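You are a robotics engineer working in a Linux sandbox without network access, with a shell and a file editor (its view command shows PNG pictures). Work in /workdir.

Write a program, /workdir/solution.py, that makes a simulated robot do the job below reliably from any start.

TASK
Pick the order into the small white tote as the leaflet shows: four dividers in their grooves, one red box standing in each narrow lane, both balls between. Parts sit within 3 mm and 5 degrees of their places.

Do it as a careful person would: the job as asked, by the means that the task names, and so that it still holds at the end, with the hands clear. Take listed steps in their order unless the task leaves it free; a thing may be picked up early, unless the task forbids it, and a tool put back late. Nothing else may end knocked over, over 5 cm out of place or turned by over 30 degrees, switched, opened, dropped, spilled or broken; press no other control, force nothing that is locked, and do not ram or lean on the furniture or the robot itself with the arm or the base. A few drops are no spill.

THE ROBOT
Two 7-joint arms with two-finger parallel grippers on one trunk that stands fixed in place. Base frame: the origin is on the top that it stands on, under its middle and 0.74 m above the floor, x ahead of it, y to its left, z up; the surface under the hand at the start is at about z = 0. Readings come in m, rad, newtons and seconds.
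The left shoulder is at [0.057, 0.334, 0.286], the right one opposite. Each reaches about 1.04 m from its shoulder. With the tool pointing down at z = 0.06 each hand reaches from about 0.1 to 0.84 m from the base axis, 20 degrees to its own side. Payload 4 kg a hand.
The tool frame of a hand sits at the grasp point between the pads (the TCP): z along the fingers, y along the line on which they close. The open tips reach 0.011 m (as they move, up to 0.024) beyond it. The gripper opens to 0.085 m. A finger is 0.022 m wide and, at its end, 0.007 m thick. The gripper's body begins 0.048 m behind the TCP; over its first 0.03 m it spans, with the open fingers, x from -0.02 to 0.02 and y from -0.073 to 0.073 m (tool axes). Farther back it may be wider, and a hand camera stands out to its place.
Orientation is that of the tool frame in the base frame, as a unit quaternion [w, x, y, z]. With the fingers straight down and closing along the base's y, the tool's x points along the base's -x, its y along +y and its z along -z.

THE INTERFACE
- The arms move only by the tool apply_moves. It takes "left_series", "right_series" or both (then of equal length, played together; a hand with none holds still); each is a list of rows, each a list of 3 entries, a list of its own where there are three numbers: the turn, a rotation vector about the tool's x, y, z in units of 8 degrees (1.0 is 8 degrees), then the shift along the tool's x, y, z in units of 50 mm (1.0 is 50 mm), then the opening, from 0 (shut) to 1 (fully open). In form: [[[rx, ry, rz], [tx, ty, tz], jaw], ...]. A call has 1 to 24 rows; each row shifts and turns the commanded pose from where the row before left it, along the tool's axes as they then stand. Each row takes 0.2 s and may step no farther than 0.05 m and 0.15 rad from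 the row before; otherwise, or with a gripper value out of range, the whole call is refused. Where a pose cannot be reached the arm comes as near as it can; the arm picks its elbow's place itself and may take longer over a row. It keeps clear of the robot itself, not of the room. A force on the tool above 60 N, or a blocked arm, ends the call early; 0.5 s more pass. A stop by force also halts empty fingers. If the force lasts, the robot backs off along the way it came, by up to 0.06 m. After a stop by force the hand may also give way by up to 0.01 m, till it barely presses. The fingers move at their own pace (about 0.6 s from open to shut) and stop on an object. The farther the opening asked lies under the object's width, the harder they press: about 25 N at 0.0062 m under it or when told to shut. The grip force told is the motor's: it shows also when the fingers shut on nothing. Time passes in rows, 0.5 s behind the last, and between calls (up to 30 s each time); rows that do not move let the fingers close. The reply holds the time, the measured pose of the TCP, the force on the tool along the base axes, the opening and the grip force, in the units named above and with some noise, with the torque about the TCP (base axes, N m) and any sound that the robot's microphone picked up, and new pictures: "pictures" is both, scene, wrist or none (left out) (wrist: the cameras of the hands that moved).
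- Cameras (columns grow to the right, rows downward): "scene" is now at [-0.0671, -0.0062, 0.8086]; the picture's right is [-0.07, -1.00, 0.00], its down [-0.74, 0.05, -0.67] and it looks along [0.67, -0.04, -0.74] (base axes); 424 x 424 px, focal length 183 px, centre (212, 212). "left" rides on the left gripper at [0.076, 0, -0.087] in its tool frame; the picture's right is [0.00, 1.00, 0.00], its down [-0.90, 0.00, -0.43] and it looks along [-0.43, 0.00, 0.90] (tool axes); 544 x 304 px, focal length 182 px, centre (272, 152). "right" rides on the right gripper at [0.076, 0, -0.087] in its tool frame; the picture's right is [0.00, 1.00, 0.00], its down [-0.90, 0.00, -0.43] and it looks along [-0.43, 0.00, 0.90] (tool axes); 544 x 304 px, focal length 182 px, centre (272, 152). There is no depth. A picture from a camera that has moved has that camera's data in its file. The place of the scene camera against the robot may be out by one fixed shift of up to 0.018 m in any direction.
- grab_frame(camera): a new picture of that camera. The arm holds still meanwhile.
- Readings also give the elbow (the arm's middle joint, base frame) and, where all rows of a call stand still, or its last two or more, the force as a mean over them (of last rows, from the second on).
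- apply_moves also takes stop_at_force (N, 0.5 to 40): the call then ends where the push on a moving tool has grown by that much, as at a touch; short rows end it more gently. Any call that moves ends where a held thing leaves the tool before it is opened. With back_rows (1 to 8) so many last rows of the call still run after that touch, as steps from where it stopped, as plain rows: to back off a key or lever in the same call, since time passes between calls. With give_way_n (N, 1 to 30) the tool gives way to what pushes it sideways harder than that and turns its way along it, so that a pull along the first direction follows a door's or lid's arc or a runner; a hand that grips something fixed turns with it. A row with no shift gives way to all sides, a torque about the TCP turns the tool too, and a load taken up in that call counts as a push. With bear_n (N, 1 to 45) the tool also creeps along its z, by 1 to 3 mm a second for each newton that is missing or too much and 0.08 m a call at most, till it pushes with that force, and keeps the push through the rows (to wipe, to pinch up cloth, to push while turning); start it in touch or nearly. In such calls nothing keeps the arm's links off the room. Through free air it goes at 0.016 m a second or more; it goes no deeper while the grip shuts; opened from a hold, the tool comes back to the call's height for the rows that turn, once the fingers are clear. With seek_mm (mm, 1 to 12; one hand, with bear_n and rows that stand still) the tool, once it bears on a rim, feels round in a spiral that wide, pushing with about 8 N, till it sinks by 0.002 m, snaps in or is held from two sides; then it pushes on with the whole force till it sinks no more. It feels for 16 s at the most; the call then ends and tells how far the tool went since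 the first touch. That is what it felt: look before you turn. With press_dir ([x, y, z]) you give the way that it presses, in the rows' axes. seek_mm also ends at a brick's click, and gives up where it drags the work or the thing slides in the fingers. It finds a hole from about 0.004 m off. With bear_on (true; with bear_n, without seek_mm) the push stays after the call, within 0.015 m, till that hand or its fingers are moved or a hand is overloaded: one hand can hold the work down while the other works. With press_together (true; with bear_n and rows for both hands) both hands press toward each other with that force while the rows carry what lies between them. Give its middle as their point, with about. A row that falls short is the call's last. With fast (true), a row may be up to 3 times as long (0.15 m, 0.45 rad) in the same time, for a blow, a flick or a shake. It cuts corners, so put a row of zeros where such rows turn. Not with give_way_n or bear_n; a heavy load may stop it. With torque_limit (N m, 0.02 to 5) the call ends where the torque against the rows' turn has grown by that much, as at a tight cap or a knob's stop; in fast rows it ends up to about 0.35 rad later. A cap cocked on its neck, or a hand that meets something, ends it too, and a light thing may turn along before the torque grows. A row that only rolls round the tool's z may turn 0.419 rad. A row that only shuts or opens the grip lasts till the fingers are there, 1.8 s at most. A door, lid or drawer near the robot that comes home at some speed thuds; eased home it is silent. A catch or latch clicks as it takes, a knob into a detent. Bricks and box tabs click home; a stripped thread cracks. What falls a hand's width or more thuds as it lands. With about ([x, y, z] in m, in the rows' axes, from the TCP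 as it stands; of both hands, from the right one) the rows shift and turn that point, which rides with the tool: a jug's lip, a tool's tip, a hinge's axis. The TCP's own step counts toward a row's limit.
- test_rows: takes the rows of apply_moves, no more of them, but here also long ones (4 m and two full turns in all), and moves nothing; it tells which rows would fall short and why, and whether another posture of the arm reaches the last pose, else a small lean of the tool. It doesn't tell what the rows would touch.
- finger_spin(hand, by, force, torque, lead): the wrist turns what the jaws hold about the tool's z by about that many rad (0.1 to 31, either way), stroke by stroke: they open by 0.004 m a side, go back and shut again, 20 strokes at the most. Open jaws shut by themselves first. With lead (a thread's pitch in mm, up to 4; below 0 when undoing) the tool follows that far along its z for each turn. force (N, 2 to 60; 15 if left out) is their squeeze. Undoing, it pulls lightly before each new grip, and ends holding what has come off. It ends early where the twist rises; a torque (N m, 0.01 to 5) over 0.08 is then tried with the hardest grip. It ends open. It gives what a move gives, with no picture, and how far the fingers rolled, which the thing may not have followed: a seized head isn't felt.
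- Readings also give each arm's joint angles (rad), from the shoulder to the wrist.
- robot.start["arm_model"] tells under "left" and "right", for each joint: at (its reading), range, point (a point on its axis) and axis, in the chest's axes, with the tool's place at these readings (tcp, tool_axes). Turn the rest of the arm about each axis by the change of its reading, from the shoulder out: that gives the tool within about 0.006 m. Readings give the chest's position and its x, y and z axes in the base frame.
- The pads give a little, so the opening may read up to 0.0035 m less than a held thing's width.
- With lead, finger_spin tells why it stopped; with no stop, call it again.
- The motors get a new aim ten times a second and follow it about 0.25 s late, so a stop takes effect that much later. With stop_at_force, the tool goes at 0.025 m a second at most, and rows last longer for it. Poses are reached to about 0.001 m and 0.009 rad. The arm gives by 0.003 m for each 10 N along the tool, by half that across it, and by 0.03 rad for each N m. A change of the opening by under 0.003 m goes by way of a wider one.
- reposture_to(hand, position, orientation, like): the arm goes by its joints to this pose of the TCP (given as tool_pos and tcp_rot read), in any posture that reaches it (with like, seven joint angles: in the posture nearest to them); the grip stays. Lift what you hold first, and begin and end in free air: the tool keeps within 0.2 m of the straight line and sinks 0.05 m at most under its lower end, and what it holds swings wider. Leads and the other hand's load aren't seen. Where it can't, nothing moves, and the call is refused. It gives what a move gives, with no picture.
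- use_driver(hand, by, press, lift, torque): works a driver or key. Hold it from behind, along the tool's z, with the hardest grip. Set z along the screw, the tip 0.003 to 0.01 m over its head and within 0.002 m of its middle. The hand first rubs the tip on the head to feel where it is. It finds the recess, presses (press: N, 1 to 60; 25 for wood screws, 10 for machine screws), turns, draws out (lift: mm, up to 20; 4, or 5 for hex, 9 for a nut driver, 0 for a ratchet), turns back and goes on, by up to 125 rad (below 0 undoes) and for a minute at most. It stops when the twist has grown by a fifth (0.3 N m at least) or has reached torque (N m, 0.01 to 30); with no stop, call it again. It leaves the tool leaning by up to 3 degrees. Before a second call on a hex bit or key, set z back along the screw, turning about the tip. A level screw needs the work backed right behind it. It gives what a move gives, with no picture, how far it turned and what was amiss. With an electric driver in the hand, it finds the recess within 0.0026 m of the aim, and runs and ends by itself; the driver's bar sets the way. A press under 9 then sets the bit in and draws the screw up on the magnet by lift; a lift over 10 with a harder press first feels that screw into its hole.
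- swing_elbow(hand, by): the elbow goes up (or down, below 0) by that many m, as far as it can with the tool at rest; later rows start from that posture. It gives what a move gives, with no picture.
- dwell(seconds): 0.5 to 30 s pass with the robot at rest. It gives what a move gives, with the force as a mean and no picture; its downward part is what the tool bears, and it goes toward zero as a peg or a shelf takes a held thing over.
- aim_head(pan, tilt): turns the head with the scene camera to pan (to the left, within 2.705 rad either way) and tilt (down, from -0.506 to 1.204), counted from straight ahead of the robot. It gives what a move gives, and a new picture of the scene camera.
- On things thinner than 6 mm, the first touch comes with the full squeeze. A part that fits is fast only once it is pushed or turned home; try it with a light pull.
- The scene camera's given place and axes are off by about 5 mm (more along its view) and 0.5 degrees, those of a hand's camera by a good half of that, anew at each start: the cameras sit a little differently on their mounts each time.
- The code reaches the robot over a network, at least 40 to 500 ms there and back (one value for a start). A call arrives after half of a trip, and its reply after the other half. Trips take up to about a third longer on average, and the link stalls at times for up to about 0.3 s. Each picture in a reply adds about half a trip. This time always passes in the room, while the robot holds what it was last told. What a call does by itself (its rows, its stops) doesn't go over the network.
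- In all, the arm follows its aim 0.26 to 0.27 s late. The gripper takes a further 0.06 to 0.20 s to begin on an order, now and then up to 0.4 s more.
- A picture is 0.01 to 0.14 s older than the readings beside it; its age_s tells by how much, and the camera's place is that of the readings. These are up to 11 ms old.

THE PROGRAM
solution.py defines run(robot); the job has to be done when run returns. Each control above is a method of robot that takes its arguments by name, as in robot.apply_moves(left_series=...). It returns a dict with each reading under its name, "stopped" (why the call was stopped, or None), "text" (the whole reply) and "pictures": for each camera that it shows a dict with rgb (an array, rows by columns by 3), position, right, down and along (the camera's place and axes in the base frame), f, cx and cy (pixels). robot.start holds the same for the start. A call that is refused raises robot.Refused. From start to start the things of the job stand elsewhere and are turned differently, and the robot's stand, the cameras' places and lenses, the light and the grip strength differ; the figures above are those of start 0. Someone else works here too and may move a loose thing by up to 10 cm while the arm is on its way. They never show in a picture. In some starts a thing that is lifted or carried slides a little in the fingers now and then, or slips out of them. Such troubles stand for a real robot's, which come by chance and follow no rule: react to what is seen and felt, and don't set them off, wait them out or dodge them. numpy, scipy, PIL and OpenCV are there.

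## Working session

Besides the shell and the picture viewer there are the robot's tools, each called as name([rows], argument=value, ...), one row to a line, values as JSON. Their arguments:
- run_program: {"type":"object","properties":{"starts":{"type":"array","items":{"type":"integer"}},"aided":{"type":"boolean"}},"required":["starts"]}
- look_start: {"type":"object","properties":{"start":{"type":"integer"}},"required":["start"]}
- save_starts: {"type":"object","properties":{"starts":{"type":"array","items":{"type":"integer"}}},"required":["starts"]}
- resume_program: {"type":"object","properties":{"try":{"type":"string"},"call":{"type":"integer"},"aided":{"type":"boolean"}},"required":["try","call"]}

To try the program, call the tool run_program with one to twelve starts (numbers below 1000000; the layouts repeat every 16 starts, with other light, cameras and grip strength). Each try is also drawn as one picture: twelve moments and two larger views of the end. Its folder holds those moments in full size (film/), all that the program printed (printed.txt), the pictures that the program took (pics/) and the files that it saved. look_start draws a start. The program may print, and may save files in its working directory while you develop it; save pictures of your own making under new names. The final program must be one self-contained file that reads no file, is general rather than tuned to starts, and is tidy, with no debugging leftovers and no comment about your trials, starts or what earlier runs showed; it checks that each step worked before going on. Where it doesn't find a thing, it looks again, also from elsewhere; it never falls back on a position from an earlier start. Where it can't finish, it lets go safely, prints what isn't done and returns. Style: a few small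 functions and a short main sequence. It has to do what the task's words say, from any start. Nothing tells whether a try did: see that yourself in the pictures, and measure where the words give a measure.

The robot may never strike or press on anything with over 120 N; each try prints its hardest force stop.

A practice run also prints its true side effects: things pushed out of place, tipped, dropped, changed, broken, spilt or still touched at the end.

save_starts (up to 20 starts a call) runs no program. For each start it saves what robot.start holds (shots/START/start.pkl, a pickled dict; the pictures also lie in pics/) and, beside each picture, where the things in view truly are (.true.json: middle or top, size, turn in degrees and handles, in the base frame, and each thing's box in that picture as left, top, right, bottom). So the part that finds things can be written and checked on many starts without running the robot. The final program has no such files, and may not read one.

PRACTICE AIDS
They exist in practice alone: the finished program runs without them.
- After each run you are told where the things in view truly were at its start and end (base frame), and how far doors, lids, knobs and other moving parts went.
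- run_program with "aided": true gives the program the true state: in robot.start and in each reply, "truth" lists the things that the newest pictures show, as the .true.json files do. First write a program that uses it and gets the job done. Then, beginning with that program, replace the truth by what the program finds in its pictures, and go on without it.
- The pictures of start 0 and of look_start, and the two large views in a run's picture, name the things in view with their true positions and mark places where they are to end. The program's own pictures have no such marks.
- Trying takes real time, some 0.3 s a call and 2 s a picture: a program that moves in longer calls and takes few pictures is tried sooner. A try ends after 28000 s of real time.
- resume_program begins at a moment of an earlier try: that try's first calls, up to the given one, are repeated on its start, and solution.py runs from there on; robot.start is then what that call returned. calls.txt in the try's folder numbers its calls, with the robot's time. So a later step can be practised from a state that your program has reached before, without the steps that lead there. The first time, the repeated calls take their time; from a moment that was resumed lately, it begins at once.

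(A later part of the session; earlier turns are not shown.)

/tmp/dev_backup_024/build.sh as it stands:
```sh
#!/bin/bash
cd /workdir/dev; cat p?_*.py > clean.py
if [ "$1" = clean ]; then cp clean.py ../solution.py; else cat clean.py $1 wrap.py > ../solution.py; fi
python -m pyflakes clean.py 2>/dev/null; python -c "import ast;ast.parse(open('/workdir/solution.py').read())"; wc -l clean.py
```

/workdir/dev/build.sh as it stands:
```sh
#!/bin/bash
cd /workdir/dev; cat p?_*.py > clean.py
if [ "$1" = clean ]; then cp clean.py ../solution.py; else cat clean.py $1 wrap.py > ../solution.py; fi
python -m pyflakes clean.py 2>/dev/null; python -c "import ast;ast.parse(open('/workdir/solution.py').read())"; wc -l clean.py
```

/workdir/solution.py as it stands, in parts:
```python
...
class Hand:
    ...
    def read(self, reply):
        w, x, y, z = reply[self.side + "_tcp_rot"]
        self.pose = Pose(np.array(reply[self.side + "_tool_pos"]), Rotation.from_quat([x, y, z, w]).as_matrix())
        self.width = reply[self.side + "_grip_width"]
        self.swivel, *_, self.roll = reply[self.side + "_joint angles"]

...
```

```bash
cd /workdir && cat dev/p2_hand.py
```

```text
# ---------------------------------------------------------------- grasps

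# tips is the tool's pose at the fingertips; part is where the part is once the fingers have shut on it;
# slack is how far short the fingers may stop.
Grasp = namedtuple("Grasp", "tips opening width part slack", defaults=[0.008])

DOWN = np.diag([1.0, -1.0, -1.0])
GRIP_DEPTH = {"divider": 0.031, "red box": 0.019}


def pointing_down(heading):
    return turn(heading * Z) @ DOWN


def tip_reach(opening):
    """How far the fingertips stand beyond the TCP at this opening."""
    return 0.056 * np.sqrt(1 - (opening / 0.112 - 0.09) ** 2) - 0.032


def pinch(kind, pose, depth, along=0.0, skew=0.0):
    """A grasp across the part's thickness, at its top edge.

    skew leans the tool out of the part's plane; the part then turns to the fingers.
    """
    thickness, cos, sin = kind.size[1], np.cos(skew), abs(np.sin(skew))
    pivot = Pose(pose.at([along, 0, (kind.size[2] - depth) / 2]), pose.axes @ DOWN)
    skewed, beyond = pivot.nudged(rotation=skew * X), (depth * cos - thickness * sin) / 2
    part, slack = skewed.carrying(pose.seen_from(pivot)), depth / 2 + beyond - 0.008
    return Grasp(skewed.nudged(beyond * Z), thickness * cos + depth * sin + 0.02, thickness, part, slack)


def pinches(kind, pose):
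    """Ways to pinch a fallen part, each with how awkward it is."""
    tops = [pose] if kind is DIVIDER else [pose, pose.nudged(rotation=np.pi * Y)]
    alongs = (0, 0.03, -0.03) + (0.045, -0.045) * (kind is BOX)
    for top, depth, along, skew in product(tops, (0.036, 0.029, 0.022, 0.016), alongs, np.arange(-40, 41, 10) * DEG):
        grasp = pinch(kind, top, depth, along, skew)
        if grasp.slack > 0.002:
            yield 1.5 * skew ** 2 + 6 * abs(along) + 0.025 / (grasp.slack + 0.008), grasp


def spans(pose):
    """Ways to grip a lying divider by its two long edges, near one end."""
    if abs(pose.axes[2, 1]) > np.cos(40 * DEG) and abs(pose.axes[2, 2]) < np.sin(25 * DEG):
        axes = pointing_down(np.arctan2(pose.axes[0, 2], -pose.axes[1, 2]))
        for along, opening in product((0.048, -0.048, 0.036, -0.036), (0.076, 0.069)):
            middle = pose.at(along * X)
            lowest = max(middle[2] - 0.031 * abs(pose.axes[2, 2]) - 0.004, 0)
            grasp = Grasp(Pose(np.r_[middle[:2], lowest], axes), opening, DIVIDER.size[2], pose)
            yield 6 - 30 * abs(along) - 40 * opening - 5 * lowest, grasp


def ball_grasps(pose, heading):
    """Ways to grip a ball, best of all from straight above and at this heading."""
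    twists, leans = np.arange(0, 180, 30) * DEG, np.array([0, 15, -15, 30, -30]) * DEG
    for twist, lean, depth in product(twists, leans, (0.012, 0.005)):
        tips = Pose(pose.position, pointing_down(heading + twist) @ turn(lean * Y)).nudged(depth * Z)
        yield 0.1 * np.sin(twist) + 0.005 / depth, Grasp(tips, 2 * BALL_RADIUS + 0.018, 2 * BALL_RADIUS, pose)


def top_points(blocks):
    """Points all over the tops of the blocks."""
    return np.vstack([pose.at(grid(*(np.linspace(-0.5, 0.5, 2 + int(s / 0.005)) for s in size[:2]), 0.5) * size)
                      for pose, size, *_ in blocks])


def is_clear(grasp, points):
    """Whether the open hand can come in along its fingers without meeting any of the points."""
    x, y, z = grasp.tips.local(points).T
    behind, beside = -z, np.abs(y) - grasp.opening / 2
    fingers = (behind > 0) & (np.abs(x) < 0.012) & (beside < np.minimum(0.007 + 0.3 * behind, 0.013))
    links = (behind > 0.04) & (np.abs(x) < 0.022) & (beside < np.minimum(behind - 0.025, 0.032))
    body = (behind > 0.1) & (np.abs(x) < 0.1) & (np.abs(y) < 0.05)
    return not np.any(fingers | links | body)


# ---------------------------------------------------------------- the hands

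class Slipped(Exception):
    """The part is no longer between the fingers."""


class Failed(Exception):
    """A step cannot be done."""


class Hand:
    """One arm, with its gripper and camera. pose is where the tool is read to be; axes is how it is told to point."""

    FULL = 0.085
    CAMERA = np.array([0.076, 0.0, -0.087])
    WRIST, ARM = 0.31, 0.72

    def __init__(self, robot, side):
        self.robot, self.side = robot, side
        self.sign = 1 if side == "left" else -1
        self.shoulder = np.array([0.057, self.sign * 0.334, 0.286])
        self.mount, self.grey, self.calibrated = np.zeros(6), None, False
        self.opening, self.held_width = self.FULL, None
        self.read(robot.start)
        self.axes = self.pose.axes

    def read(self, reply):
        w, x, y, z = reply[self.side + "_tcp_rot"]
        self.pose = Pose(np.array(reply[self.side + "_tool_pos"]), Rotation.from_quat([x, y, z, w]).as_matrix())
        self.width = reply[self.side + "_grip_width"]
        self.swivel, *_, self.roll = reply[self.side + "_joint angles"]

    def rows(self, position, axes, step):
        """Rows of a straight move. The wrist rolls the way that keeps it off its stops."""
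        change = self.axes.T @ axes
        side = np.cross(Z, change[:, 2])
        swing = side / max(np.linalg.norm(side), 1e-9) * np.arctan2(np.linalg.norm(side), change[2, 2])
        twist = heading_of(turn(-swing) @ change)
        if abs(twist) > 1:
            twist = min(twist + np.array([0, 2, -2]) * np.pi, key=lambda t: abs(self.roll + self.sign * t))
        shift = position - self.pose.position
        count = int(max(np.linalg.norm(shift) / step, np.hypot(np.linalg.norm(swing), twist) / 0.13)) + 1
        path = [self.axes @ turn(swing * t) @ turn(twist * t * Z) for t in np.linspace(0, 1, count + 1)]
        return [[(Rotation.from_matrix(a.T @ b).as_rotvec() / (8 * DEG)).tolist(),
                 (shift @ a / count / 0.05).tolist(), self.opening / self.FULL]
                for a, b in zip(path, path[1:])]

    def move(self, position, axes=None, step=0.04, **feel):
        """Goes straight to the pose. False if it met something or fell short."""
        axes = self.axes if axes is None else axes
        rows = self.rows(np.asarray(position, float), axes, step)
        for first in range(0, len(rows), 24):
            reply = self.robot.apply_moves(**{self.side + "_series": rows[first:first + 24]}, **feel)
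            self.read(reply)
            if reply["stopped"]:
                break
        askew = Rotation.from_matrix(axes.T @ self.pose.axes).magnitude() > 2 * DEG
        stop = reply["stopped"] or ""
        self.axes = self.pose.axes if askew or (stop and "as much as was asked" not in stop) else axes
        if self.held_width and self.width < max(self.held_width / 2, self.held_width - 0.009):
            self.held_width = None
            raise Slipped
        if "left the tool" in stop:
            return self.move(position, axes, step=step, **feel)
        return not stop and not askew and "out of reach" not in reply["text"]

    def settle(self, position, axes=None, within=0.0007, **how):
        """Moves, and corrects what is left over."""
        for _ in range(4):
            if not self.move(position, axes, **how):
                return False
            if np.linalg.norm(self.pose.local(position) * [1, 1, 0.5]) < within:
                break
        return True

    def stretch(self, position, axes):
        """From the shoulder to the wrist, with the tool at this pose."""
        return position - self.WRIST * axes[:, 2] - self.shoulder

    def in_reach(self, position, axes):
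        """The position, drawn in toward the shoulder as far as the arm's length asks."""
        wrist = self.stretch(position, axes)
        spare = np.sqrt(max(self.ARM ** 2 - wrist[2] ** 2, 0.01)) - np.linalg.norm(wrist[:2])
        return position + min(spare, 0) * unit(wrist * [1, 1, 0])

    def easy(self, axes):
        """These axes or the same rolled by half a turn, whichever the wrist takes better."""
        neutral = heading_of(self.axes) + self.sign * self.roll
        return axes if np.cos(heading_of(axes) - neutral) > 0 else axes * [-1, -1, 1]

    def rise(self, height, **how):
        if self.pose.position[2] < height:
            self.move(self.in_reach(np.r_[self.pose.position[:2], height], self.axes), **how)

    def back_off(self, distance):
        self.move(self.pose.at(-distance * Z), step=0.02)

    def go_over(self, position, axes, height=0.15):
        """Keeps at this height until it is above the pose, and comes down to it by feel."""
        self.rise(height - 0.005)
        self.move(self.in_reach(np.r_[position[:2], max(height, position[2])], axes), axes)
        return self.settle(position, axes, within=0.001, step=0.01, stop_at_force=5)

    def set_jaws(self, opening):
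        self.opening, self.held_width = min(opening, self.FULL), None
        self.move(self.pose.position)

    def take(self, grasp):
        """Comes in along the fingers and grips: the part's pose in the tool's axes, or None."""
        axes, inward = self.easy(grasp.tips.axes), grasp.tips.axes[:, 2]
        position = grasp.tips.position - tip_reach(grasp.width) * inward
        run_in = max(0.045, (position[2] - 0.11) / inward[2])
        self.set_jaws(grasp.opening)
        if self.go_over(position - run_in * inward, axes):
            if not self.settle(position, step=0.01, stop_at_force=4):
                self.back_off(tip_reach(grasp.width) - tip_reach(grasp.opening))
            if (position - self.pose.position) @ inward < grasp.slack:
                self.set_jaws(max(0.0, grasp.width - 0.012))
                if max(grasp.width / 2, grasp.width - 0.005) < self.width < (grasp.width + grasp.opening) / 2:
                    self.held_width = grasp.width
                    return grasp.part.seen_from(Pose(self.pose.position, axes))
                self.set_jaws(grasp.opening)
            self.back_off(run_in)
        self.rise(0.15)
        return None

    def drag(self, points, heading, force):
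        """Presses with shut fingertips on what lies under the first point, and moves them through the others."""
        self.set_jaws(0)
        start = points[0] + tip_reach(0) * Z
        arrived = self.go_over(start + 0.012 * Z, self.easy(pointing_down(heading)))
        if arrived and not self.move(start - 0.02 * Z, step=0.005, stop_at_force=force):
            for point in points[1:]:
                self.move(np.r_[point[:2], self.pose.position[2]], step=0.003, bear_n=force)
        self.rise(0.15, step=0.02)

    def look(self):
        """Takes a picture. The first is of the whole station, and its middling colour is taken to be grey."""
        picture = self.robot.grab_frame(camera=self.side)["pictures"][self.side]
        if self.grey is None:
            self.grey = np.median(picture["rgb"], axis=(0, 1))
        return View(picture, self.mount, self.grey)

    def look_at(self, point, distance, axes):
        """Takes a picture from this far off the point, which shows clear of the fingers."""
        position = self.in_reach(point + axes @ (distance * np.array([0.15, 0, -1]) - self.CAMERA), axes)
        self.rise(max(position[2] - 0.05, min(position[2], 0.15) - 0.01))
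        self.move(position, axes)
        self.read(self.robot.dwell(seconds=0.5))
        return self.look()

    def park(self):
        """Waits off to its own side. An arm that is wound round at the shoulder unwinds there."""
        rest = np.array([0.45, self.sign * 0.45, 0.35])
        if np.linalg.norm(self.pose.position - rest) > 0.02:
            self.rise(0.31)
            self.move(rest, DOWN)
        if abs(self.swivel) > 1.3:
            try:
                self.read(self.robot.reposture_to(hand=self.side, position=rest.tolist(), orientation=[0, 1, 0, 0],
                                                  like=[-0.3, 0.3, 0, 1.5, 0, 1.3, 0]))
                self.axes = DOWN
            except self.robot.Refused:
                pass
```

```bash
cd /workdir && cat dev/p3_job.py
```

```text
# ---------------------------------------------------------------- keeping track of the station

# Where to look for parts, in the tote's axes: beside it first, and then all round.
LOOKOUTS = [(0.03, 0.27), (0.03, -0.27), (0.14, 0.0), (0.03, 0.47), (0.03, -0.47), (0.16, 0.27), (0.16, -0.27),
            (-0.08, 0.25), (-0.08, -0.25), (-0.1, 0.0)]
# The least scores that count as a find: of a standing part's top, and of the skin of one that lies anyhow.
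STANDS = {"divider": 0.78, "red box": 0.62}
SURE = {"divider": 0.42, "red box": 0.25, "football": 0.17, "pink ball": 0.4}


class Station:
    """The hands, and what their cameras have shown."""

    def __init__(self, robot):
        self.robot = robot
        self.hands = [Hand(robot, "left"), Hand(robot, "right")]
        self.tote, self.packed, self.racks = None, {}, []
        self.standing = {DIVIDER.name: [], BOX.name: []}
        self.stores, self.last_seen = {}, {}

    @property
    def heading(self):
        return heading_of(self.tote.axes)

    def in_tote(self, point):
        return bool(np.all(np.abs(self.tote.local(point)[:2]) < TOTE.size[:2] / 2 - 0.015))

    def blocks(self):
        """What is known to be there."""
        parts = [(kind, self.tote.nudged(place)) for place, kind in self.packed.items() if not is_ball(kind)]
        parts += [(kind, pose) for kind in (DIVIDER, BOX) for pose in self.standing[kind.name]]
        parts = [Block(pose, kind.size, kind.colour, kind is DIVIDER) for kind, pose in parts]
        under_leaflet = Block(self.tote.nudged(-0.26 * X), np.array([0.3, 0.5, 0]), whiteness, True)
        return tote_blocks(self.tote) + parts + [under_leaflet]

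    def note(self, kind, point):
        """Remembers where to look first, should this part go astray."""
        self.last_seen[kind.name] = [self.tote.local(point)[:2]]

    def other(self, hand):
        return self.hands[hand is self.hands[0]]

    def ready(self, hand):
        """Makes way for the hand, and sees to its camera before its first use."""
        self.other(hand).park()
        if not hand.calibrated:
            self.calibrate(hand)
        return hand

    def hand_for(self, *points):
        """The hand that reaches these points best, ready for use."""
        def farthest(hand):
            return max(np.linalg.norm((point - hand.shoulder)[:2]) for point in points)

        return self.ready(min(self.hands, key=farthest))

    def find_tote(self):
        """Finds the tote roughly, with the head's camera."""
        for pan in (None, 0.0, 0.6, -0.6):
            reply = self.robot.start if pan is None else self.robot.aim_head(pan=pan, tilt=0.9)
            view = View(reply["pictures"]["scene"])
            score, tote = spot([view], TOTE, 0.45 * X, span=0.55, cell=0.004, depth=0.006, count=1)[0]
            if score > 0.7:
                self.tote = facing(tote, tote.position)
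                return
            for hand in self.hands:
                hand.park()
        raise Failed("the tote is not to be seen")

    def relocate_tote(self, hand):
        """Finds the tote with the hand's camera, from above its last place or from beside that: the view of it."""
        for y in (0.08, -0.08, 0.2):
            view = hand.look_at(self.tote.at([0, hand.sign * y, RIM_Z]), 0.3, pointing_down(self.heading))
            score, tote = spot([view], TOTE, self.tote.position, span=0.27, cell=0.003, depth=0.005, count=1)[0]
            if score > 0.35:
                self.tote = fit([view], TOTE, facing(tote, self.tote.axes[:, 0]))[0]
                return view
        raise Failed("the tote is not where it was seen")

    def track_tote(self, hand, view):
        """Brings the tote's pose up to date, as it has play in its jig."""
        tote, seen = fit([view], TOTE, self.tote)
        if seen > 0.2:
            self.tote = tote
        else:
            self.relocate_tote(hand)

    def calibrate(self, hand):
        """Finds how the hand's camera sits, and where the tote is, from several looks at the rim."""
        hand.set_jaws(Hand.FULL)
        hand.park()
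        for farther in (0, 0.03):
            views = [self.relocate_tote(hand)]
            for y, distance, twist in ((0, 0.24, 50), (0, 0.24, -90), (-0.06, 0.2, 0)):
                axes = pointing_down(self.heading + hand.sign * twist * DEG)
                views.append(hand.look_at(self.tote.at([0, hand.sign * y, RIM_Z]), distance + farther, axes))
            tote, seen = fit(views, TOTE, self.tote, mount=hand.mount)
            if seen > 0.35:
                self.tote, hand.calibrated = tote, True
                return
        raise Failed("the tote's rim cannot be made out")

    def look_round(self, hand, point, distance, offsets):
        """Views of the point from several places."""
        hand.set_jaws(Hand.FULL)
        axes = hand.easy(pointing_down(self.heading))
        return [hand.look_at(point + self.tote.axes @ [x, y, 0], distance, axes) for x, y in offsets]

    def survey(self, kind, lookout):
        """Notes the parts of this kind that stand round the lookout, nearest to the tote first, and their rack."""
        middle = self.tote.at([*lookout, FLOOR_Z + kind.size[2] / 2])
        views = self.look_round(self.hand_for(middle), middle, 0.33, [(0, -0.07), (0, 0.07)])
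        poses = [pose for score, pose in spot(views, kind, middle, span=0.24)
                 if score > STANDS[kind.name] and not self.in_tote(pose.position)]
        self.standing[kind.name] = sorted(poses, key=lambda pose: np.linalg.norm(pose.position - self.tote.position))
        if len(poses) > 2 and kind.name not in self.stores:
            self.stores[kind.name] = [lookout]
            size = np.array([0.08, 0.03, 0.018] if kind is DIVIDER else [0.1, 0.034, 0.024])
            self.racks += [Block(Pose(np.r_[pose.position[:2], size[2] / 2], pose.axes), size) for pose in poses]

    def inspect(self, hand, kind, guess):
        """A standing part's exact pose from close by, or None if it does not stand there."""
        def red_share(across, least):
            strip = pose.at(grid(np.linspace(-0.05, 0.05, 20), across, kind.size[2] / 2))
            return np.mean(sample(redness(view), view.project(strip)) > least)

        axes = hand.easy(guess.axes @ DOWN)
        view = hand.look_at(guess.at(kind.size[2] / 2 * Z) + 0.027 * axes[:, 0], 0.2, axes)
        if self.in_tote(guess.position):
            self.track_tote(hand, view)
        pose, seen = fit([view], kind, guess)
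        red = red_share(np.linspace(-0.009, 0.009, 7), 0.14)
        if seen < 0.45 or (red < 0.35 if kind is BOX else red > 0.15):
            return None
        if not self.in_tote(pose.position):
            return pose
        if kind is DIVIDER:
            return Pose(self.tote.at(self.tote.local(pose.position) * [0, 1, 1]), pose.axes)  # it spans the tote
        leans = max(red_share(0.013, 0.2), red_share(-0.013, 0.2)) > 0.3
        return None if leans else pose

    def seek(self, kind, ground, room):
        """A part that lies anyhow on this ground: sought from afar and then made sure of from close by."""
        hand = self.hand_for(ground.position)
        views = self.look_round(hand, ground.at(0.04 * Z), 0.29, [(-0.03, -0.1), (0.08, 0), (-0.03, 0.1)])
        pose, score = search(views, kind, ground, room, self.blocks())
        if score > SURE[kind.name] / 2:
            middle = np.r_[pose.position[:2], max(pose.position[2], 0.04)]
            aside = 0 if self.in_tote(middle) else 0.05 * np.sign(self.tote.local(middle)[1])
            views = self.look_round(hand, middle, 0.21, [(-0.02, aside + 0.06), (0.05, aside), (-0.02, aside - 0.06)])
            ground = Pose(np.r_[middle[:2], 0], ground.axes)
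            pose, score = search(views, kind, ground, (0.06, 0.06, room[2]), self.blocks())
        if score < SURE[kind.name]:
            return None
        if kind is BOX and pose.axes[2, 2] < 0:
            pose = pose.nudged(rotation=np.pi * X)
        if not is_ball(kind) and pose.axes[2, 2] > np.cos(6 * DEG):
            return self.inspect(hand, kind, upright(pose.position, heading_of(pose.axes))) or pose
        return pose

    def find(self, kind, place):
        """The next part of this kind outside the tote. Those that stand come before those that have fallen."""
        for lookout in [] if is_ball(kind) else [None] + self.stores.get(kind.name, LOOKOUTS[:2]):
            if lookout:
                self.survey(kind, lookout)
            while self.standing[kind.name]:
                guess = self.standing[kind.name].pop(0)
                pose = self.inspect(self.hand_for(guess.position, self.tote.at(place)), kind, guess)
                if pose:
                    return pose
        for lookout in self.last_seen.get(kind.name, []) + LOOKOUTS:
            pose = self.seek(kind, self.tote.nudged([*lookout, 0]), (0.14, 0.15, 0.03))
            if pose:
                return pose
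        raise Failed(f"no {kind.name} is to be found")

    def stray_box(self, hand):
        """A box that stands in the tote where none was put, or None."""
        middle = self.tote.at((FLOOR_Z + BOX.size[2] / 2) * Z)
        views = self.look_round(hand, middle, 0.27, [(0, -0.04), (0, 0.04)])
        for score, guess in spot(views, BOX, middle, span=0.18):
            packed = any(np.linalg.norm(guess.position - self.tote.at(place)) < 0.015 for place in self.packed)
            if score > STANDS[BOX.name] and self.in_tote(guess.position) and not packed:
                return self.inspect(hand, BOX, guess)
        return None

    def find_in_tote(self, kind, place):
        """The part at or near its place, or else anywhere in the tote where none is known to be."""
        hand = self.hand_for(self.tote.at(place))
        if is_ball(kind):
            views = self.look_round(hand, self.tote.at([place[0] / 2, 0, RIM_Z]), 0.17, [(0.02, -0.01), (-0.02, 0.01)])
            self.track_tote(hand, views[-1])
            pose, score = search(views, kind, self.tote.nudged(FLOOR_Z * Z), (0.04, 0.01, 0), self.blocks())
            pose = None if score < SURE[kind.name] else fit_football(views, pose) if kind is FOOTBALL else pose
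        else:
            pose = self.inspect(hand, kind, self.tote.nudged(place)) or (kind is BOX and self.stray_box(hand))
        return pose or self.seek(kind, self.tote, (0.09, 0.13, 0.095) if is_ball(kind) else (0.045, 0.1, 0.095))


# ---------------------------------------------------------------- packing

class Packer(Station):
    """Brings parts to their places. A place is the part's middle, in the tote's axes."""

    def bench(self, hand):
        """A free spot on the table beyond the tote, toward this hand's side."""
        return self.tote.at([0.17, np.clip(self.tote.local(hand.shoulder)[1], -0.09, 0.09), 0])

    def choose(self, hand, choices, variety=0.05):
        """One of the least awkward grasps that are within reach and clear of what is known, or None."""
        random, known = np.random.default_rng(), top_points(self.blocks() + self.racks)
        ranked = [(cost + 2 * grasp.tips.axes[2, 2] + variety * random.random(), grasp) for cost, grasp in choices]
        for _, grasp in sorted(ranked, key=lambda choice: choice[0]):
            wrist = hand.stretch(*grasp.tips)
            table = grasp.tips.position * [1, 1, 0] + grid(*[np.arange(-0.1, 0.1, 0.004)] * 2, 0)
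            if (grasp.tips.axes[2, 2] < -np.cos(56 * DEG) and np.linalg.norm(wrist) < hand.ARM - 0.01
                    and unit(wrist) @ grasp.tips.axes[:, 2] > -0.5
                    and self.tote.local(hand.shoulder + wrist)[0] > -0.17 and is_clear(grasp, np.r_[known, table])):
                return grasp
        return None

    def put(self, hand, kind, held, place):
        """Carries the held part to its place in the tote, and lets go once it is down."""
        def tool_at(lift, aside=(0, 0)):
            return self.tote.at(np.add(place, [*aside, lift])) - axes @ held.position

        if kind is BOX and hand.width > BOX.size[1] + 0.0005:  # it hangs askew
            return self.set_down(hand, kind, held)
        held = Pose(held.position * [1, 0, 1], held.axes)
        axes, clear = pointing_down(self.heading), 0.112
        hand.rise(tool_at(clear)[2], step=0.02)
        axes = hand.easy(axes)
        hand.move(tool_at(clear), axes)
        for aside in ((0, 0), (0, 0.0015), (0, -0.0015), (0.003, 0), (-0.003, 0)):
            self.track_tote(hand, hand.look())
            axes = hand.easy(pointing_down(self.heading))
            hand.settle(tool_at(clear - 0.005, aside), axes)
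            if self.lower(hand, kind, lambda lift: tool_at(lift, aside)):
                hand.set_jaws(kind.size[1] + 0.004)
                hand.rise(tool_at(clear)[2], step=0.02)
                return
            hand.rise(tool_at(clear)[2], step=0.02)
        self.set_down(hand, kind, held)

    def lower(self, hand, kind, tool_at):
        """Lowers the held part by feel, and tells whether it got down."""
        if is_ball(kind):
            lift = 0.069 + tip_reach(kind.size[1]) - tool_at(0)[2]
            return hand.settle(tool_at(lift), step=0.01, stop_at_force=4)
        if hand.settle(tool_at(0.072 if kind is DIVIDER else 0.012), step=0.005, stop_at_force=4):
            hand.move(tool_at(-0.012), step=0.005, stop_at_force=4)
        return hand.pose.position[2] < tool_at(0.04)[2]

    def set_down(self, hand, kind, held):
        """Stands the held part on the bench, to be taken anew from there."""
        def awkwardness(axes):
            wrist = hand.stretch(middle - axes @ held.position, axes)
            return np.linalg.norm(wrist) + 0.05 * (hand.easy(axes) is not axes)

        middle, held = self.bench(hand) + kind.size[2] / 2 * Z, Pose(held.position * [1, 0, 1], held.axes)
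        axes = self.tote.axes @ (DOWN if is_ball(kind) else held.axes.T)
        axes = min(axes, turn(np.pi * Z) @ axes, key=awkwardness)
        position = middle - axes @ held.position
        hand.go_over(position + 0.04 * Z, axes, height=0.24)
        if kind is BOX:
            seen = fit_hanging_box(hand.look(), hand.pose, held)
            axes, held = axes @ held.axes @ seen.axes.T, seen
            position = middle - axes @ held.position
            hand.move(position + 0.04 * Z, axes)
        hand.move(position - 0.025 * Z, step=0.005, stop_at_force=3)
        middle = hand.pose.at(held.position)
        hand.set_jaws(kind.size[1] + 0.03)
        hand.back_off(0.06)
        self.note(kind, middle)
        if kind is BOX:
            self.standing[BOX.name].insert(0, upright([*middle[:2], kind.size[2] / 2], self.heading))

    def hand_over(self, giver, held):
        """The other hand takes the divider by its top edge: that hand, and the divider's pose in it."""
        taker, lean = self.other(giver), 40 * DEG
        upward = np.array([0, taker.sign * np.sin(lean), np.cos(lean)])
        inward = np.array([0, taker.sign * np.cos(lean), -np.sin(lean)])
        across = np.sign(held.axes[1, 2]) * upward
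        axes = np.c_[np.cross(across, inward), across, inward]
        giver.rise(0.2, step=0.02)
        giver.move(self.tote.at([0.15, 0, 0.2]) * [1, 0.3, 1] - axes @ held.position, axes)
        pose = giver.pose.carrying(held)
        taker.set_jaws(Hand.FULL)
        pose = self.inspect(taker, DIVIDER, pose) or pose
        along = -0.01 * np.sign(pose.local(giver.pose.position)[0])
        taken = taker.take(pinch(DIVIDER, Pose(pose.position - 0.001 * inward, pose.axes), 0.028, along))
        if taken is None:
            taker.park()
            giver.go_over(self.bench(giver) + 0.03 * Z, giver.easy(pointing_down(self.heading + np.pi / 2)), 0.2)
        giver.set_jaws(Hand.FULL)
        giver.back_off(0.08)
        giver.park()
        return taker, taken

    def drag_clear(self, hand, pose):
        """Slides a lying divider by its far end to where there is room for the fingers.

        The gap beside the tote is hardly wider than it is: there it swings wide of the jig, and then keeps to it.
        """
        x, y, z = max(self.tote.local(pose.at([0.042 * X, -0.042 * X])), key=lambda end: end[0])
        if 0.12 < abs(y) < 0.2 and x < 0.18:
            wide = [(x - 0.004, 0.161), (0.032, 0.161)] if x < 0.045 else []
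            path = np.array([(x, max(abs(y), 0.147)), *wide, (max(x - 0.004, 0.058), 0.147), (0.195, 0.148)])
            path[:, 1] *= np.sign(y)
        else:
            path = [x, y] + np.outer([0, 0.03], unit(np.random.default_rng().normal(size=2)))
        points = [self.tote.at([*point, z]) for point in path]
        hand.drag(points, self.heading + np.pi / 2, force=4)
        self.note(DIVIDER, (pose.position + points[-1]) / 2)

    def shift_box(self, hand, pose):
        """Pushes a leaning box upright from behind its top edge; slides a lying one till its end overhangs the rack."""
        lean = BOX.size[2] * pose.axes[:, 2] * [1, 1, 0]
        if pose.axes[2, 2] > np.cos(55 * DEG):
            start = pose.at(BOX.size[2] / 2 * Z) + 0.023 * unit(lean)
            hand.drag([start, start - lean], heading_of(pose.axes) + np.pi / 2, force=2)
        else:
            start = self.tote.local(pose.position) + 0.012 * Z
            corners = self.tote.local(pose.at(grid(*[(-0.5, 0.5)] * 3) * BOX.size))
            off_jig = np.sign(start[1]) * np.clip(0.132 - np.abs(corners[:, 1]).min(), 0, 0.025) * Y
            path = start + np.array([0 * X, off_jig, off_jig + np.clip(0.03 - start[0], 0.005, 0.06) * X])
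            hand.drag(self.tote.at(path), self.heading + np.pi / 2, force=4)

    def nudge(self, hand, pose, place):
        """Sets a box right in its lane. It is held by its very top, where its neighbour leaves room.

        Across the lane it is taken a little farther than seems right, as the camera may be what put it off.
        """
        held = hand.take(pinch(BOX, pose, 0.006)._replace(opening=0.026, slack=0.003))
        if held:
            axes = hand.easy(pointing_down(self.heading))
            aim = place + 0.001 * Z + np.clip((place - self.tote.local(pose.position)) * Y / 2, -0.001, 0.001)
            hand.settle(self.tote.at(aim) - axes @ held.position, axes, step=0.005, stop_at_force=4)
            hand.set_jaws(0.024)
            hand.rise(0.15, step=0.02)

    def roll(self, hand, pose, place):
        """Rolls a ball along its lane under the fingertips, which go twice as far as it does."""
        way = self.tote.at(place) - pose.position
        strokes = int(np.linalg.norm(way) / 0.014) + 1
        for stroke in range(strokes):
            top = pose.position + BALL_RADIUS * Z + way * (stroke - 0.5) / strokes
            hand.drag([top, top + 2 * way / strokes], self.heading, force=2)

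    def fetch_fallen(self, hand, kind, pose):
        """Gets a fallen part in hand, ready to go in: hand and pose in it. Else it makes that easier next time."""
        grasp = self.choose(hand, [*pinches(kind, pose), *(spans(pose) if kind is DIVIDER else [])], variety=0.3)
        by_edges = grasp and grasp.width > kind.size[1]
        if by_edges:
            self.ready(self.other(hand))
        held = grasp and self.ready(hand).take(grasp)
        if held:
            hand.back_off(0.03)
            if kind is DIVIDER:
                return self.hand_over(hand, held) if by_edges else (hand, held)
            self.set_down(hand, kind, held)
        elif kind is DIVIDER:
            self.drag_clear(hand, pose)
        else:
            self.shift_box(hand, pose)
        return hand, None

    def advance(self, kind, pose, place):
        """Does the next thing that brings the part toward its place. True if it may be there now."""
        hand = self.hand_for(pose.position, self.tote.at(place))
        off = np.abs(self.tote.local(pose.position) - place)
        in_lane = self.in_tote(pose.position) and off[1] < 0.015 and off[2] < 0.01
        self.note(kind, pose.position)
        try:
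            if in_lane and (is_ball(kind) or (kind is BOX and stands(pose))):
                (self.roll if is_ball(kind) else self.nudge)(hand, pose, place)
                return True
            if is_ball(kind):
                grasp = self.choose(hand, ball_grasps(pose, self.heading))
                if grasp is None:
                    raise Failed(f"the {kind.name} cannot be reached")
                held = hand.take(grasp)
            elif stands(pose):
                grasp = pinch(kind, pose, GRIP_DEPTH[kind.name])
                held = None if self.in_tote(pose.position) else hand.take(grasp)
                held = held or hand.take(grasp._replace(opening=kind.size[1] + 0.006))
            else:
                hand, held = self.fetch_fallen(hand, kind, pose)
            if held:
                self.put(hand, kind, held, place)
            return bool(held) or self.in_tote(pose.position)
        except Slipped:
            self.note(kind, hand.pose.position)
            for hand in self.hands:
                hand.rise(0.2)
            if not is_ball(kind):
                self.standing[kind.name] = []
            return True

    def sits(self, kind, pose, place):
        """Whether the part is at its place, with a margin for what the camera may misjudge."""
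        off = pose.seen_from(self.tote.nudged(place))
        square = is_ball(kind) or (stands(pose) and abs(off.axes[1, 0]) < np.sin(3 * DEG))
        return square and np.linalg.norm(off.position[:2]) < 0.0021 and abs(off.position[2]) < 0.006

    def pack(self, kind, x, y, there=False):
        """Works on one part until it is seen to sit at its place. there tells that it should do so already."""
        place = (x, y, FLOOR_Z + kind.size[2] / 2)
        self.packed.pop(place, None)
        for tries_left in range(10, -1, -1):
            pose = there and self.find_in_tote(kind, place)
            if pose and self.sits(kind, pose, place):
                self.packed[place] = kind
                return
            if tries_left:
                there = self.advance(kind, pose or self.find(kind, place), place)
        raise Failed(f"the {kind.name} does not come to sit at its place")

    def finish(self):
        """Lays down what a hand may still hold, and takes the hands clear."""
        for hand in self.hands:
            if hand.held_width:
                hand.held_width = None
                hand.go_over(self.bench(hand) + 0.025 * Z, hand.easy(pointing_down(self.heading)), height=0.24)
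                hand.set_jaws(Hand.FULL)
            hand.park()


# ---------------------------------------------------------------- the job

# The leaflet's order, with each part's x and y in the tote.
ORDER = ([(DIVIDER, 0, y) for y in (0.07, -0.07, 0.035, -0.035)]
         + [(BOX, 0, y) for y in (0.0875, 0.0525, -0.0525, -0.0875)]
         + [(FOOTBALL, 0.029, 0), (PINK_BALL, -0.029, 0)])


def run(robot):
    packer = Packer(robot)
    try:
        packer.find_tote()
        for part in ORDER:
            packer.pack(*part)
        for part in ORDER[4:]:  # the boxes and balls stand free, and may have been brushed since
            packer.pack(*part, there=True)
    except (Failed, robot.Refused) as failure:
        done = [place[:2] for place in packer.packed]
        print(f"Stopped: {failure}. Not packed:", ", ".join(kind.name for kind, x, y in ORDER if (x, y) not in done))
    packer.finish()
```

```bash
cd /workdir && dev/build.sh clean && awk 'length>120{print FILENAME": "FNR": "length}' solution.py; grep -n "truth\|open(\|pickle\|TODO\|debug" solution.py; cp solution.py solution_v3.py; mkdir -p dev/v3 && cp dev/p?_*.py dev/v3/
python - <<'E'
import ast,re
src=open('/workdir/solution.py').read()
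t=ast.parse(src)
names=[n.name for n in ast.walk(t) if isinstance(n,(ast.FunctionDef,ast.ClassDef))]
for n in names:
    if len(re.findall(r'\b'+n+r'\b',src))<2: print('unused',n)
for n in t.body:
    if isinstance(n,(ast.Import,ast.ImportFrom)):
        for a in n.names:
            nm=a.asname or a.name
            if len(re.findall(r'\b'+nm+r'\b',src))<2: print('unused import',nm)
E
```

```text
1073 clean.py
unused run
```

run_program(starts=[124,125,126,127,128,129,130,131,132,133,134,135])

```text
start 124: the program ran to its end; ended at 939 s after 489 calls; force stops 0; side effects: none; picture: runs/039_start124/film.png
truly, at the start (base frame, m): short divider middle [0.44, 0.209, 0.036], turned 90.0 degrees; short divider middle [0.44, 0.251, 0.036], turned 90.0 degrees; short divider middle [0.44, 0.299, 0.036], turned 90.0 degrees; short divider middle [0.44, 0.341, 0.036], turned 90.0 degrees; small red box middle [0.475, -0.372, 0.05], turned -180.0 degrees; small red box middle [0.475, -0.317, 0.05], turned -180.0 degrees; small red box middle [0.475, -0.262, 0.05], turned -180.0 degrees; small red box middle [0.475, -0.207, 0.05], turned -180.0 degrees; toy football middle [0.595, 0.22, 0.029], turned 100.0 degrees; toy ball middle [0.595, 0.31, 0.029], turned 100.0 degrees; small order tote middle [0.475, 0.0, 0.038], turned 90.0 degrees; leaflet middle [0.202, -0.014, 0.133], turned 79.0 degrees
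truly, at the end (base frame, m): short divider middle [0.476, 0.069, 0.036], turned 90.0 degrees; short divider middle [0.477, -0.072, 0.036], turned 90.0 degrees; short divider middle [0.477, 0.033, 0.036], turned 90.0 degrees; short divider middle [0.476, -0.037, 0.036], turned 90.0 degrees; small red box middle [0.478, -0.089, 0.05], turned -180.0 degrees; small red box middle [0.477, -0.054, 0.05], turned -180.0 degrees; small red box middle [0.476, 0.051, 0.05], turned 180.0 degrees; small red box middle [0.476, 0.087, 0.05], turned 180.0 degrees; toy football middle [0.506, -0.002, 0.03], turned 100.0 degrees; toy ball middle [0.448, -0.002, 0.03], turned 100.0 degrees

start 125: the program ran to its end; ended at 778 s after 416 calls; force stops 0; side effects: none; picture: runs/039_start125/film.png
truly, at the start (base frame, m): short divider middle [0.44, 0.109, 0.036], turned 90.0 degrees; short divider middle [0.44, 0.151, 0.036], turned 90.0 degrees; short divider middle [0.44, 0.199, 0.036], turned 90.0 degrees; short divider middle [0.44, 0.241, 0.036], turned 90.0 degrees; small red box middle [0.475, -0.473, 0.05], turned 180.0 degrees; small red box middle [0.475, -0.418, 0.05], turned 180.0 degrees; small red box middle [0.475, -0.363, 0.05], turned 180.0 degrees; small red box middle [0.475, -0.308, 0.05], turned 180.0 degrees; toy football middle [0.595, 0.12, 0.029], turned 100.0 degrees; toy ball middle [0.595, 0.21, 0.029], turned 100.0 degrees; leaflet middle [0.224, 0.022, 0.133], turned 89.0 degrees; small order tote middle [0.475, -0.1, 0.038], turned 90.0 degrees
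truly, at the end (base frame, m): short divider middle [0.475, -0.029, 0.036], turned 90.0 degrees; short divider middle [0.476, -0.064, 0.036], turned 91.0 degrees; short divider middle [0.476, -0.134, 0.036], turned 91.0 degrees; small red box middle [0.476, -0.187, 0.05], turned -180.0 degrees; small red box middle [0.475, -0.152, 0.05], turned -180.0 degrees; small red box middle [0.475, -0.047, 0.05], turned -180.0 degrees; small red box middle [0.475, -0.011, 0.05], turned -179.0 degrees; toy football middle [0.505, -0.099, 0.03], turned 100.0 degrees; toy ball middle [0.446, -0.099, 0.03], turned 100.0 degrees

start 126: the program ran to its end; ended at 723 s after 374 calls; force stops 0; side effects: none; picture: runs/039_start126/film.png
truly, at the start (base frame, m): short divider middle [0.44, 0.309, 0.036], turned 90.0 degrees; short divider middle [0.44, 0.351, 0.036], turned 90.0 degrees; short divider middle [0.44, 0.399, 0.036], turned 90.0 degrees; short divider middle [0.44, 0.441, 0.036], turned 90.0 degrees; small red box middle [0.475, -0.272, 0.05], turned -180.0 degrees; small red box middle [0.475, -0.217, 0.05], turned -180.0 degrees; small red box middle [0.475, -0.162, 0.05], turned -180.0 degrees; small red box middle [0.475, -0.107, 0.05], turned -180.0 degrees; toy football middle [0.595, 0.32, 0.029], turned 100.0 degrees; toy ball middle [0.595, 0.41, 0.029], turned 100.0 degrees; leaflet middle [0.214, 0.011, 0.133], turned 85.0 degrees; small order tote middle [0.475, 0.1, 0.038], turned 90.0 degrees
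truly, at the end (base frame, m): short divider middle [0.474, 0.137, 0.036], turned 90.0 degrees; short divider middle [0.475, 0.067, 0.036], turned 90.0 degrees; small red box middle [0.474, 0.015, 0.05], turned -180.0 degrees; small red box middle [0.473, 0.049, 0.05], turned -180.0 degrees; small red box middle [0.474, 0.156, 0.05], turned -180.0 degrees; small red box middle [0.474, 0.19, 0.05], turned 180.0 degrees; toy football middle [0.504, 0.102, 0.03], turned 100.0 degrees; toy ball middle [0.444, 0.102, 0.03], turned 100.0 degrees

start 127: the program ran to its end; ended at 661 s after 383 calls; force stops 0; side effects: none; picture: runs/039_start127/film.png
truly, at the start (base frame, m): short divider middle [0.44, 0.109, 0.036], turned 90.0 degrees; short divider middle [0.44, 0.151, 0.036], turned 90.0 degrees; short divider middle [0.44, 0.199, 0.036], turned 90.0 degrees; short divider middle [0.44, 0.241, 0.036], turned 90.0 degrees; small red box middle [0.475, -0.472, 0.05], turned -180.0 degrees; small red box middle [0.475, -0.417, 0.05], turned -180.0 degrees; small red box middle [0.475, -0.362, 0.05], turned -180.0 degrees; small red box middle [0.475, -0.307, 0.05], turned -180.0 degrees; toy football middle [0.595, 0.12, 0.029], turned 100.0 degrees; toy ball middle [0.595, 0.21, 0.029], turned 100.0 degrees; small order tote middle [0.475, -0.1, 0.038], turned 90.0 degrees; leaflet middle [0.208, 0.03, 0.133], turned 80.0 degrees
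truly, at the end (base frame, m): short divider middle [0.474, -0.064, 0.036], turned 90.0 degrees; short divider middle [0.475, -0.134, 0.036], turned 90.0 degrees; small red box middle [0.474, -0.187, 0.05], turned -180.0 degrees; small red box middle [0.476, -0.152, 0.05], turned -180.0 degrees; small red box middle [0.476, -0.047, 0.05], turned -180.0 degrees; small red box middle [0.474, -0.013, 0.05], turned -179.0 degrees; toy football middle [0.506, -0.101, 0.03], turned 100.0 degrees; toy ball middle [0.447, -0.1, 0.03], turned 100.0 degrees

start 128: the program ran to its end; ended at 656 s after 401 calls; force stops 0; side effects: none; picture: runs/039_start128/film.png
truly, at the start (base frame, m): short divider middle [0.44, 0.209, 0.036], turned 90.0 degrees; short divider middle [0.44, 0.251, 0.036], turned 90.0 degrees; short divider middle [0.44, 0.299, 0.036], turned 90.0 degrees; short divider middle [0.44, 0.341, 0.036], turned 90.0 degrees; small red box middle [0.475, -0.372, 0.05], turned -180.0 degrees; small red box middle [0.475, -0.317, 0.05], turned -180.0 degrees; small red box middle [0.475, -0.262, 0.05], turned -180.0 degrees; small red box middle [0.475, -0.207, 0.05], turned -180.0 degrees; toy football middle [0.595, 0.22, 0.029], turned 100.0 degrees; toy ball middle [0.595, 0.31, 0.029], turned 100.0 degrees; small order tote middle [0.475, 0.0, 0.038], turned 90.0 degrees; leaflet middle [0.212, -0.005, 0.133], turned 77.0 degrees
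truly, at the end (base frame, m): short divider middle [0.475, 0.068, 0.036], turned 90.0 degrees; short divider middle [0.475, -0.071, 0.036], turned 90.0 degrees; short divider middle [0.475, 0.033, 0.036], turned 90.0 degrees; short divider middle [0.475, -0.036, 0.036], turned 90.0 degrees; small red box middle [0.474, -0.054, 0.05], turned 180.0 degrees; small red box middle [0.474, -0.088, 0.05], turned 180.0 degrees; small red box middle [0.475, 0.052, 0.05], turned 179.0 degrees; small red box middle [0.474, 0.086, 0.05], turned 180.0 degrees; toy football middle [0.504, -0.001, 0.03], turned 100.0 degrees; toy ball middle [0.445, -0.002, 0.03], turned 100.0 degrees

start 129: the program ran to its end; ended at 1821 s after 758 calls; force stops 0; side effects: none; picture: runs/039_start129/film.png
truly, at the start (base frame, m): short divider middle [0.44, 0.309, 0.036], turned 90.0 degrees; short divider middle [0.44, 0.351, 0.036], turned 90.0 degrees; short divider middle [0.44, 0.399, 0.036], turned 90.0 degrees; short divider middle [0.44, 0.441, 0.036], turned 90.0 degrees; small red box middle [0.475, -0.272, 0.05], turned -180.0 degrees; small red box middle [0.475, -0.217, 0.05], turned -180.0 degrees; small red box middle [0.475, -0.162, 0.05], turned -180.0 degrees; small red box middle [0.475, -0.107, 0.05], turned -180.0 degrees; toy football middle [0.595, 0.32, 0.029], turned 100.0 degrees; toy ball middle [0.595, 0.41, 0.029], turned 100.0 degrees; small order tote middle [0.475, 0.1, 0.038], turned 90.0 degrees; leaflet middle [0.197, -0.021, 0.133], turned 100.0 degrees
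truly, at the end (base frame, m): short divider middle [0.475, 0.171, 0.036], turned 90.0 degrees; short divider middle [0.474, 0.031, 0.036], turned 90.0 degrees; short divider middle [0.475, 0.137, 0.036], turned 90.0 degrees; short divider middle [0.475, 0.066, 0.036], turned 90.0 degrees; small red box middle [0.476, 0.015, 0.05], turned -180.0 degrees; small red box middle [0.475, 0.049, 0.05], turned -180.0 degrees; small red box middle [0.474, 0.155, 0.05], turned -180.0 degrees; small red box middle [0.475, 0.189, 0.05], turned 180.0 degrees; toy football middle [0.595, 0.32, 0.029], turned 100.0 degrees; toy ball middle [0.595, 0.41, 0.029], turned 100.0 degrees
Stopped: the football does not come to sit at its place. Not packed: football, pink ball

start 130: the program ran to its end; ended at 726 s after 375 calls; force stops 0; side effects: none; picture: runs/039_start130/film.png
truly, at the start (base frame, m): short divider middle [0.39, 0.259, 0.036], turned 90.0 degrees; short divider middle [0.39, 0.301, 0.036], turned 90.0 degrees; short divider middle [0.39, 0.349, 0.036], turned 90.0 degrees; short divider middle [0.39, 0.391, 0.036], turned 90.0 degrees; small red box middle [0.425, -0.323, 0.05], turned 180.0 degrees; small red box middle [0.425, -0.268, 0.05], turned 180.0 degrees; small red box middle [0.425, -0.213, 0.05], turned 180.0 degrees; small red box middle [0.425, -0.158, 0.05], turned 180.0 degrees; toy football middle [0.545, 0.27, 0.029], turned 100.0 degrees; toy ball middle [0.545, 0.36, 0.029], turned 100.0 degrees; small order tote middle [0.425, 0.05, 0.038], turned 90.0 degrees; leaflet middle [0.2, -0.04, 0.133], turned 86.0 degrees
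truly, at the end (base frame, m): short divider middle [0.426, 0.119, 0.036], turned 90.0 degrees; short divider middle [0.426, 0.084, 0.036], turned 90.0 degrees; short divider middle [0.426, 0.014, 0.036], turned 89.0 degrees; small red box middle [0.425, -0.04, 0.05], turned 180.0 degrees; small red box middle [0.424, -0.003, 0.05], turned 180.0 degrees; small red box middle [0.426, 0.1, 0.05], turned 180.0 degrees; small red box middle [0.427, 0.136, 0.05], turned 180.0 degrees; toy football middle [0.455, 0.048, 0.03], turned 100.0 degrees; toy ball middle [0.397, 0.049, 0.03], turned 100.0 degrees

start 131: the program ran to its end; ended at 620 s after 364 calls; force stops 0; side effects: none; picture: runs/039_start131/film.png
truly, at the start (base frame, m): short divider middle [0.39, 0.259, 0.036], turned 90.0 degrees; short divider middle [0.39, 0.301, 0.036], turned 90.0 degrees; short divider middle [0.39, 0.349, 0.036], turned 90.0 degrees; short divider middle [0.39, 0.391, 0.036], turned 90.0 degrees; small red box middle [0.425, -0.323, 0.05], turned 180.0 degrees; small red box middle [0.425, -0.268, 0.05], turned 180.0 degrees; small red box middle [0.425, -0.213, 0.05], turned 180.0 degrees; small red box middle [0.425, -0.158, 0.05], turned 180.0 degrees; toy football middle [0.545, 0.27, 0.029], turned 100.0 degrees; toy ball middle [0.545, 0.36, 0.029], turned 100.0 degrees; small order tote middle [0.425, 0.05, 0.038], turned 90.0 degrees; leaflet middle [0.195, -0.017, 0.133], turned 81.0 degrees
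truly, at the end (base frame, m): short divider middle [0.425, 0.12, 0.036], turned 90.0 degrees; short divider middle [0.425, 0.085, 0.036], turned 91.0 degrees; short divider middle [0.427, 0.015, 0.036], turned 90.0 degrees; small red box middle [0.426, -0.038, 0.05], turned -180.0 degrees; small red box middle [0.425, -0.002, 0.05], turned -179.0 degrees; small red box middle [0.425, 0.102, 0.05], turned -179.0 degrees; small red box middle [0.424, 0.138, 0.05], turned -179.0 degrees; toy football middle [0.456, 0.049, 0.03], turned 100.0 degrees; toy ball middle [0.397, 0.048, 0.03], turned 100.0 degrees

start 132: the program ran to its end; ended at 770 s after 445 calls; force stops 0; side effects: none; picture: runs/039_start132/film.png
truly, at the start (base frame, m): short divider middle [0.44, 0.209, 0.036], turned 90.0 degrees; short divider middle [0.44, 0.251, 0.036], turned 90.0 degrees; short divider middle [0.44, 0.299, 0.036], turned 90.0 degrees; short divider middle [0.44, 0.341, 0.036], turned 90.0 degrees; small red box middle [0.475, -0.372, 0.05], turned -180.0 degrees; small red box middle [0.475, -0.317, 0.05], turned -180.0 degrees; small red box middle [0.475, -0.262, 0.05], turned -180.0 degrees; small red box middle [0.475, -0.207, 0.05], turned -180.0 degrees; toy football middle [0.595, 0.22, 0.029], turned 100.0 degrees; toy ball middle [0.595, 0.31, 0.029], turned 100.0 degrees; small order tote middle [0.475, 0.0, 0.038], turned 90.0 degrees; leaflet middle [0.21, -0.05, 0.133], turned 93.0 degrees
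truly, at the end (base frame, m): short divider middle [0.475, 0.069, 0.036], turned 90.0 degrees; short divider middle [0.475, -0.072, 0.036], turned 90.0 degrees; short divider middle [0.475, 0.034, 0.036], turned 90.0 degrees; short divider middle [0.475, -0.036, 0.036], turned 90.0 degrees; small red box middle [0.476, -0.089, 0.05], turned 180.0 degrees; small red box middle [0.474, -0.052, 0.05], turned -180.0 degrees; small red box middle [0.476, 0.051, 0.05], turned 180.0 degrees; small red box middle [0.474, 0.088, 0.05], turned 180.0 degrees; toy football middle [0.506, -0.002, 0.03], turned 100.0 degrees; toy ball middle [0.446, -0.002, 0.03], turned 100.0 degrees

start 133: the program ran to its end; ended at 681 s after 407 calls; force stops 0; side effects: none; picture: runs/039_start133/film.png
truly, at the start (base frame, m): short divider middle [0.44, 0.259, 0.036], turned 90.0 degrees; short divider middle [0.44, 0.301, 0.036], turned 90.0 degrees; short divider middle [0.44, 0.349, 0.036], turned 90.0 degrees; short divider middle [0.44, 0.391, 0.036], turned 90.0 degrees; small red box middle [0.475, -0.322, 0.05], turned -180.0 degrees; small red box middle [0.475, -0.267, 0.05], turned -180.0 degrees; small red box middle [0.475, -0.212, 0.05], turned -180.0 degrees; small red box middle [0.475, -0.157, 0.05], turned -180.0 degrees; toy football middle [0.595, 0.27, 0.029], turned 100.0 degrees; toy ball middle [0.595, 0.36, 0.029], turned 100.0 degrees; leaflet middle [0.204, -0.017, 0.133], turned 79.0 degrees; small order tote middle [0.475, 0.05, 0.038], turned 90.0 degrees
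truly, at the end (base frame, m): short divider middle [0.475, 0.121, 0.036], turned 90.0 degrees; short divider middle [0.476, 0.085, 0.036], turned 90.0 degrees; short divider middle [0.476, 0.016, 0.036], turned 90.0 degrees; small red box middle [0.475, -0.038, 0.05], turned -180.0 degrees; small red box middle [0.475, -0.001, 0.05], turned -178.0 degrees; small red box middle [0.476, 0.103, 0.05], turned -180.0 degrees; small red box middle [0.475, 0.139, 0.05], turned -180.0 degrees; toy football middle [0.505, 0.05, 0.03], turned 96.0 degrees; toy ball middle [0.447, 0.051, 0.03], turned 100.0 degrees

start 134: the program ran to its end; ended at 584 s after 365 calls; force stops 0; side effects: none; picture: runs/039_start134/film.png
truly, at the start (base frame, m): short divider middle [0.53, 0.402, 0.036], turned 45.0 degrees; short divider middle [0.559, 0.432, 0.036], turned 45.0 degrees; short divider middle [0.594, 0.466, 0.036], turned 45.0 degrees; short divider middle [0.623, 0.495, 0.036], turned 45.0 degrees; small red box middle [0.143, -0.034, 0.05], turned 135.0 degrees; small red box middle [0.182, 0.005, 0.05], turned 135.0 degrees; small red box middle [0.221, 0.044, 0.05], turned 135.0 degrees; small red box middle [0.26, 0.083, 0.05], turned 135.0 degrees; toy football middle [0.647, 0.3, 0.029], turned 55.0 degrees; toy ball middle [0.711, 0.364, 0.029], turned 55.0 degrees; leaflet middle [0.246, 0.54, 0.133], turned 42.0 degrees; small order tote middle [0.407, 0.23, 0.038], turned 45.0 degrees
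truly, at the end (base frame, m): short divider middle [0.433, 0.254, 0.036], turned 45.0 degrees; short divider middle [0.383, 0.205, 0.036], turned 45.0 degrees; small red box middle [0.344, 0.167, 0.05], turned 135.0 degrees; small red box middle [0.371, 0.193, 0.05], turned 135.0 degrees; small red box middle [0.444, 0.266, 0.05], turned 135.0 degrees; small red box middle [0.469, 0.291, 0.05], turned 135.0 degrees; toy football middle [0.428, 0.209, 0.03], turned 55.0 degrees; toy ball middle [0.387, 0.251, 0.03], turned 55.0 degrees; leaflet middle [0.246, 0.54, 0.133], turned 42.0 degrees; small order tote middle [0.407, 0.23, 0.038], turned 45.0 degrees

start 135: the program ran to its end; ended at 644 s after 376 calls; force stops 0; side effects: none; picture: runs/039_start135/film.png
truly, at the start (base frame, m): short divider middle [0.44, 0.309, 0.036], turned 90.0 degrees; short divider middle [0.44, 0.351, 0.036], turned 90.0 degrees; short divider middle [0.44, 0.399, 0.036], turned 90.0 degrees; short divider middle [0.44, 0.441, 0.036], turned 90.0 degrees; small red box middle [0.475, -0.272, 0.05], turned -180.0 degrees; small red box middle [0.475, -0.217, 0.05], turned -180.0 degrees; small red box middle [0.475, -0.162, 0.05], turned -180.0 degrees; small red box middle [0.475, -0.107, 0.05], turned -180.0 degrees; toy football middle [0.595, 0.32, 0.029], turned 100.0 degrees; toy ball middle [0.595, 0.41, 0.029], turned 100.0 degrees; leaflet middle [0.22, -0.01, 0.133], turned 87.0 degrees; small order tote middle [0.475, 0.1, 0.038], turned 90.0 degrees
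truly, at the end (base frame, m): short divider middle [0.477, 0.136, 0.036], turned 90.0 degrees; short divider middle [0.477, 0.066, 0.036], turned 90.0 degrees; small red box middle [0.476, 0.014, 0.05], turned -180.0 degrees; small red box middle [0.476, 0.049, 0.05], turned -180.0 degrees; small red box middle [0.476, 0.154, 0.05], turned -180.0 degrees; small red box middle [0.476, 0.189, 0.05], turned -180.0 degrees; toy football middle [0.507, 0.102, 0.03], turned 100.0 degrees; toy ball middle [0.448, 0.101, 0.03], turned 100.0 degrees
```

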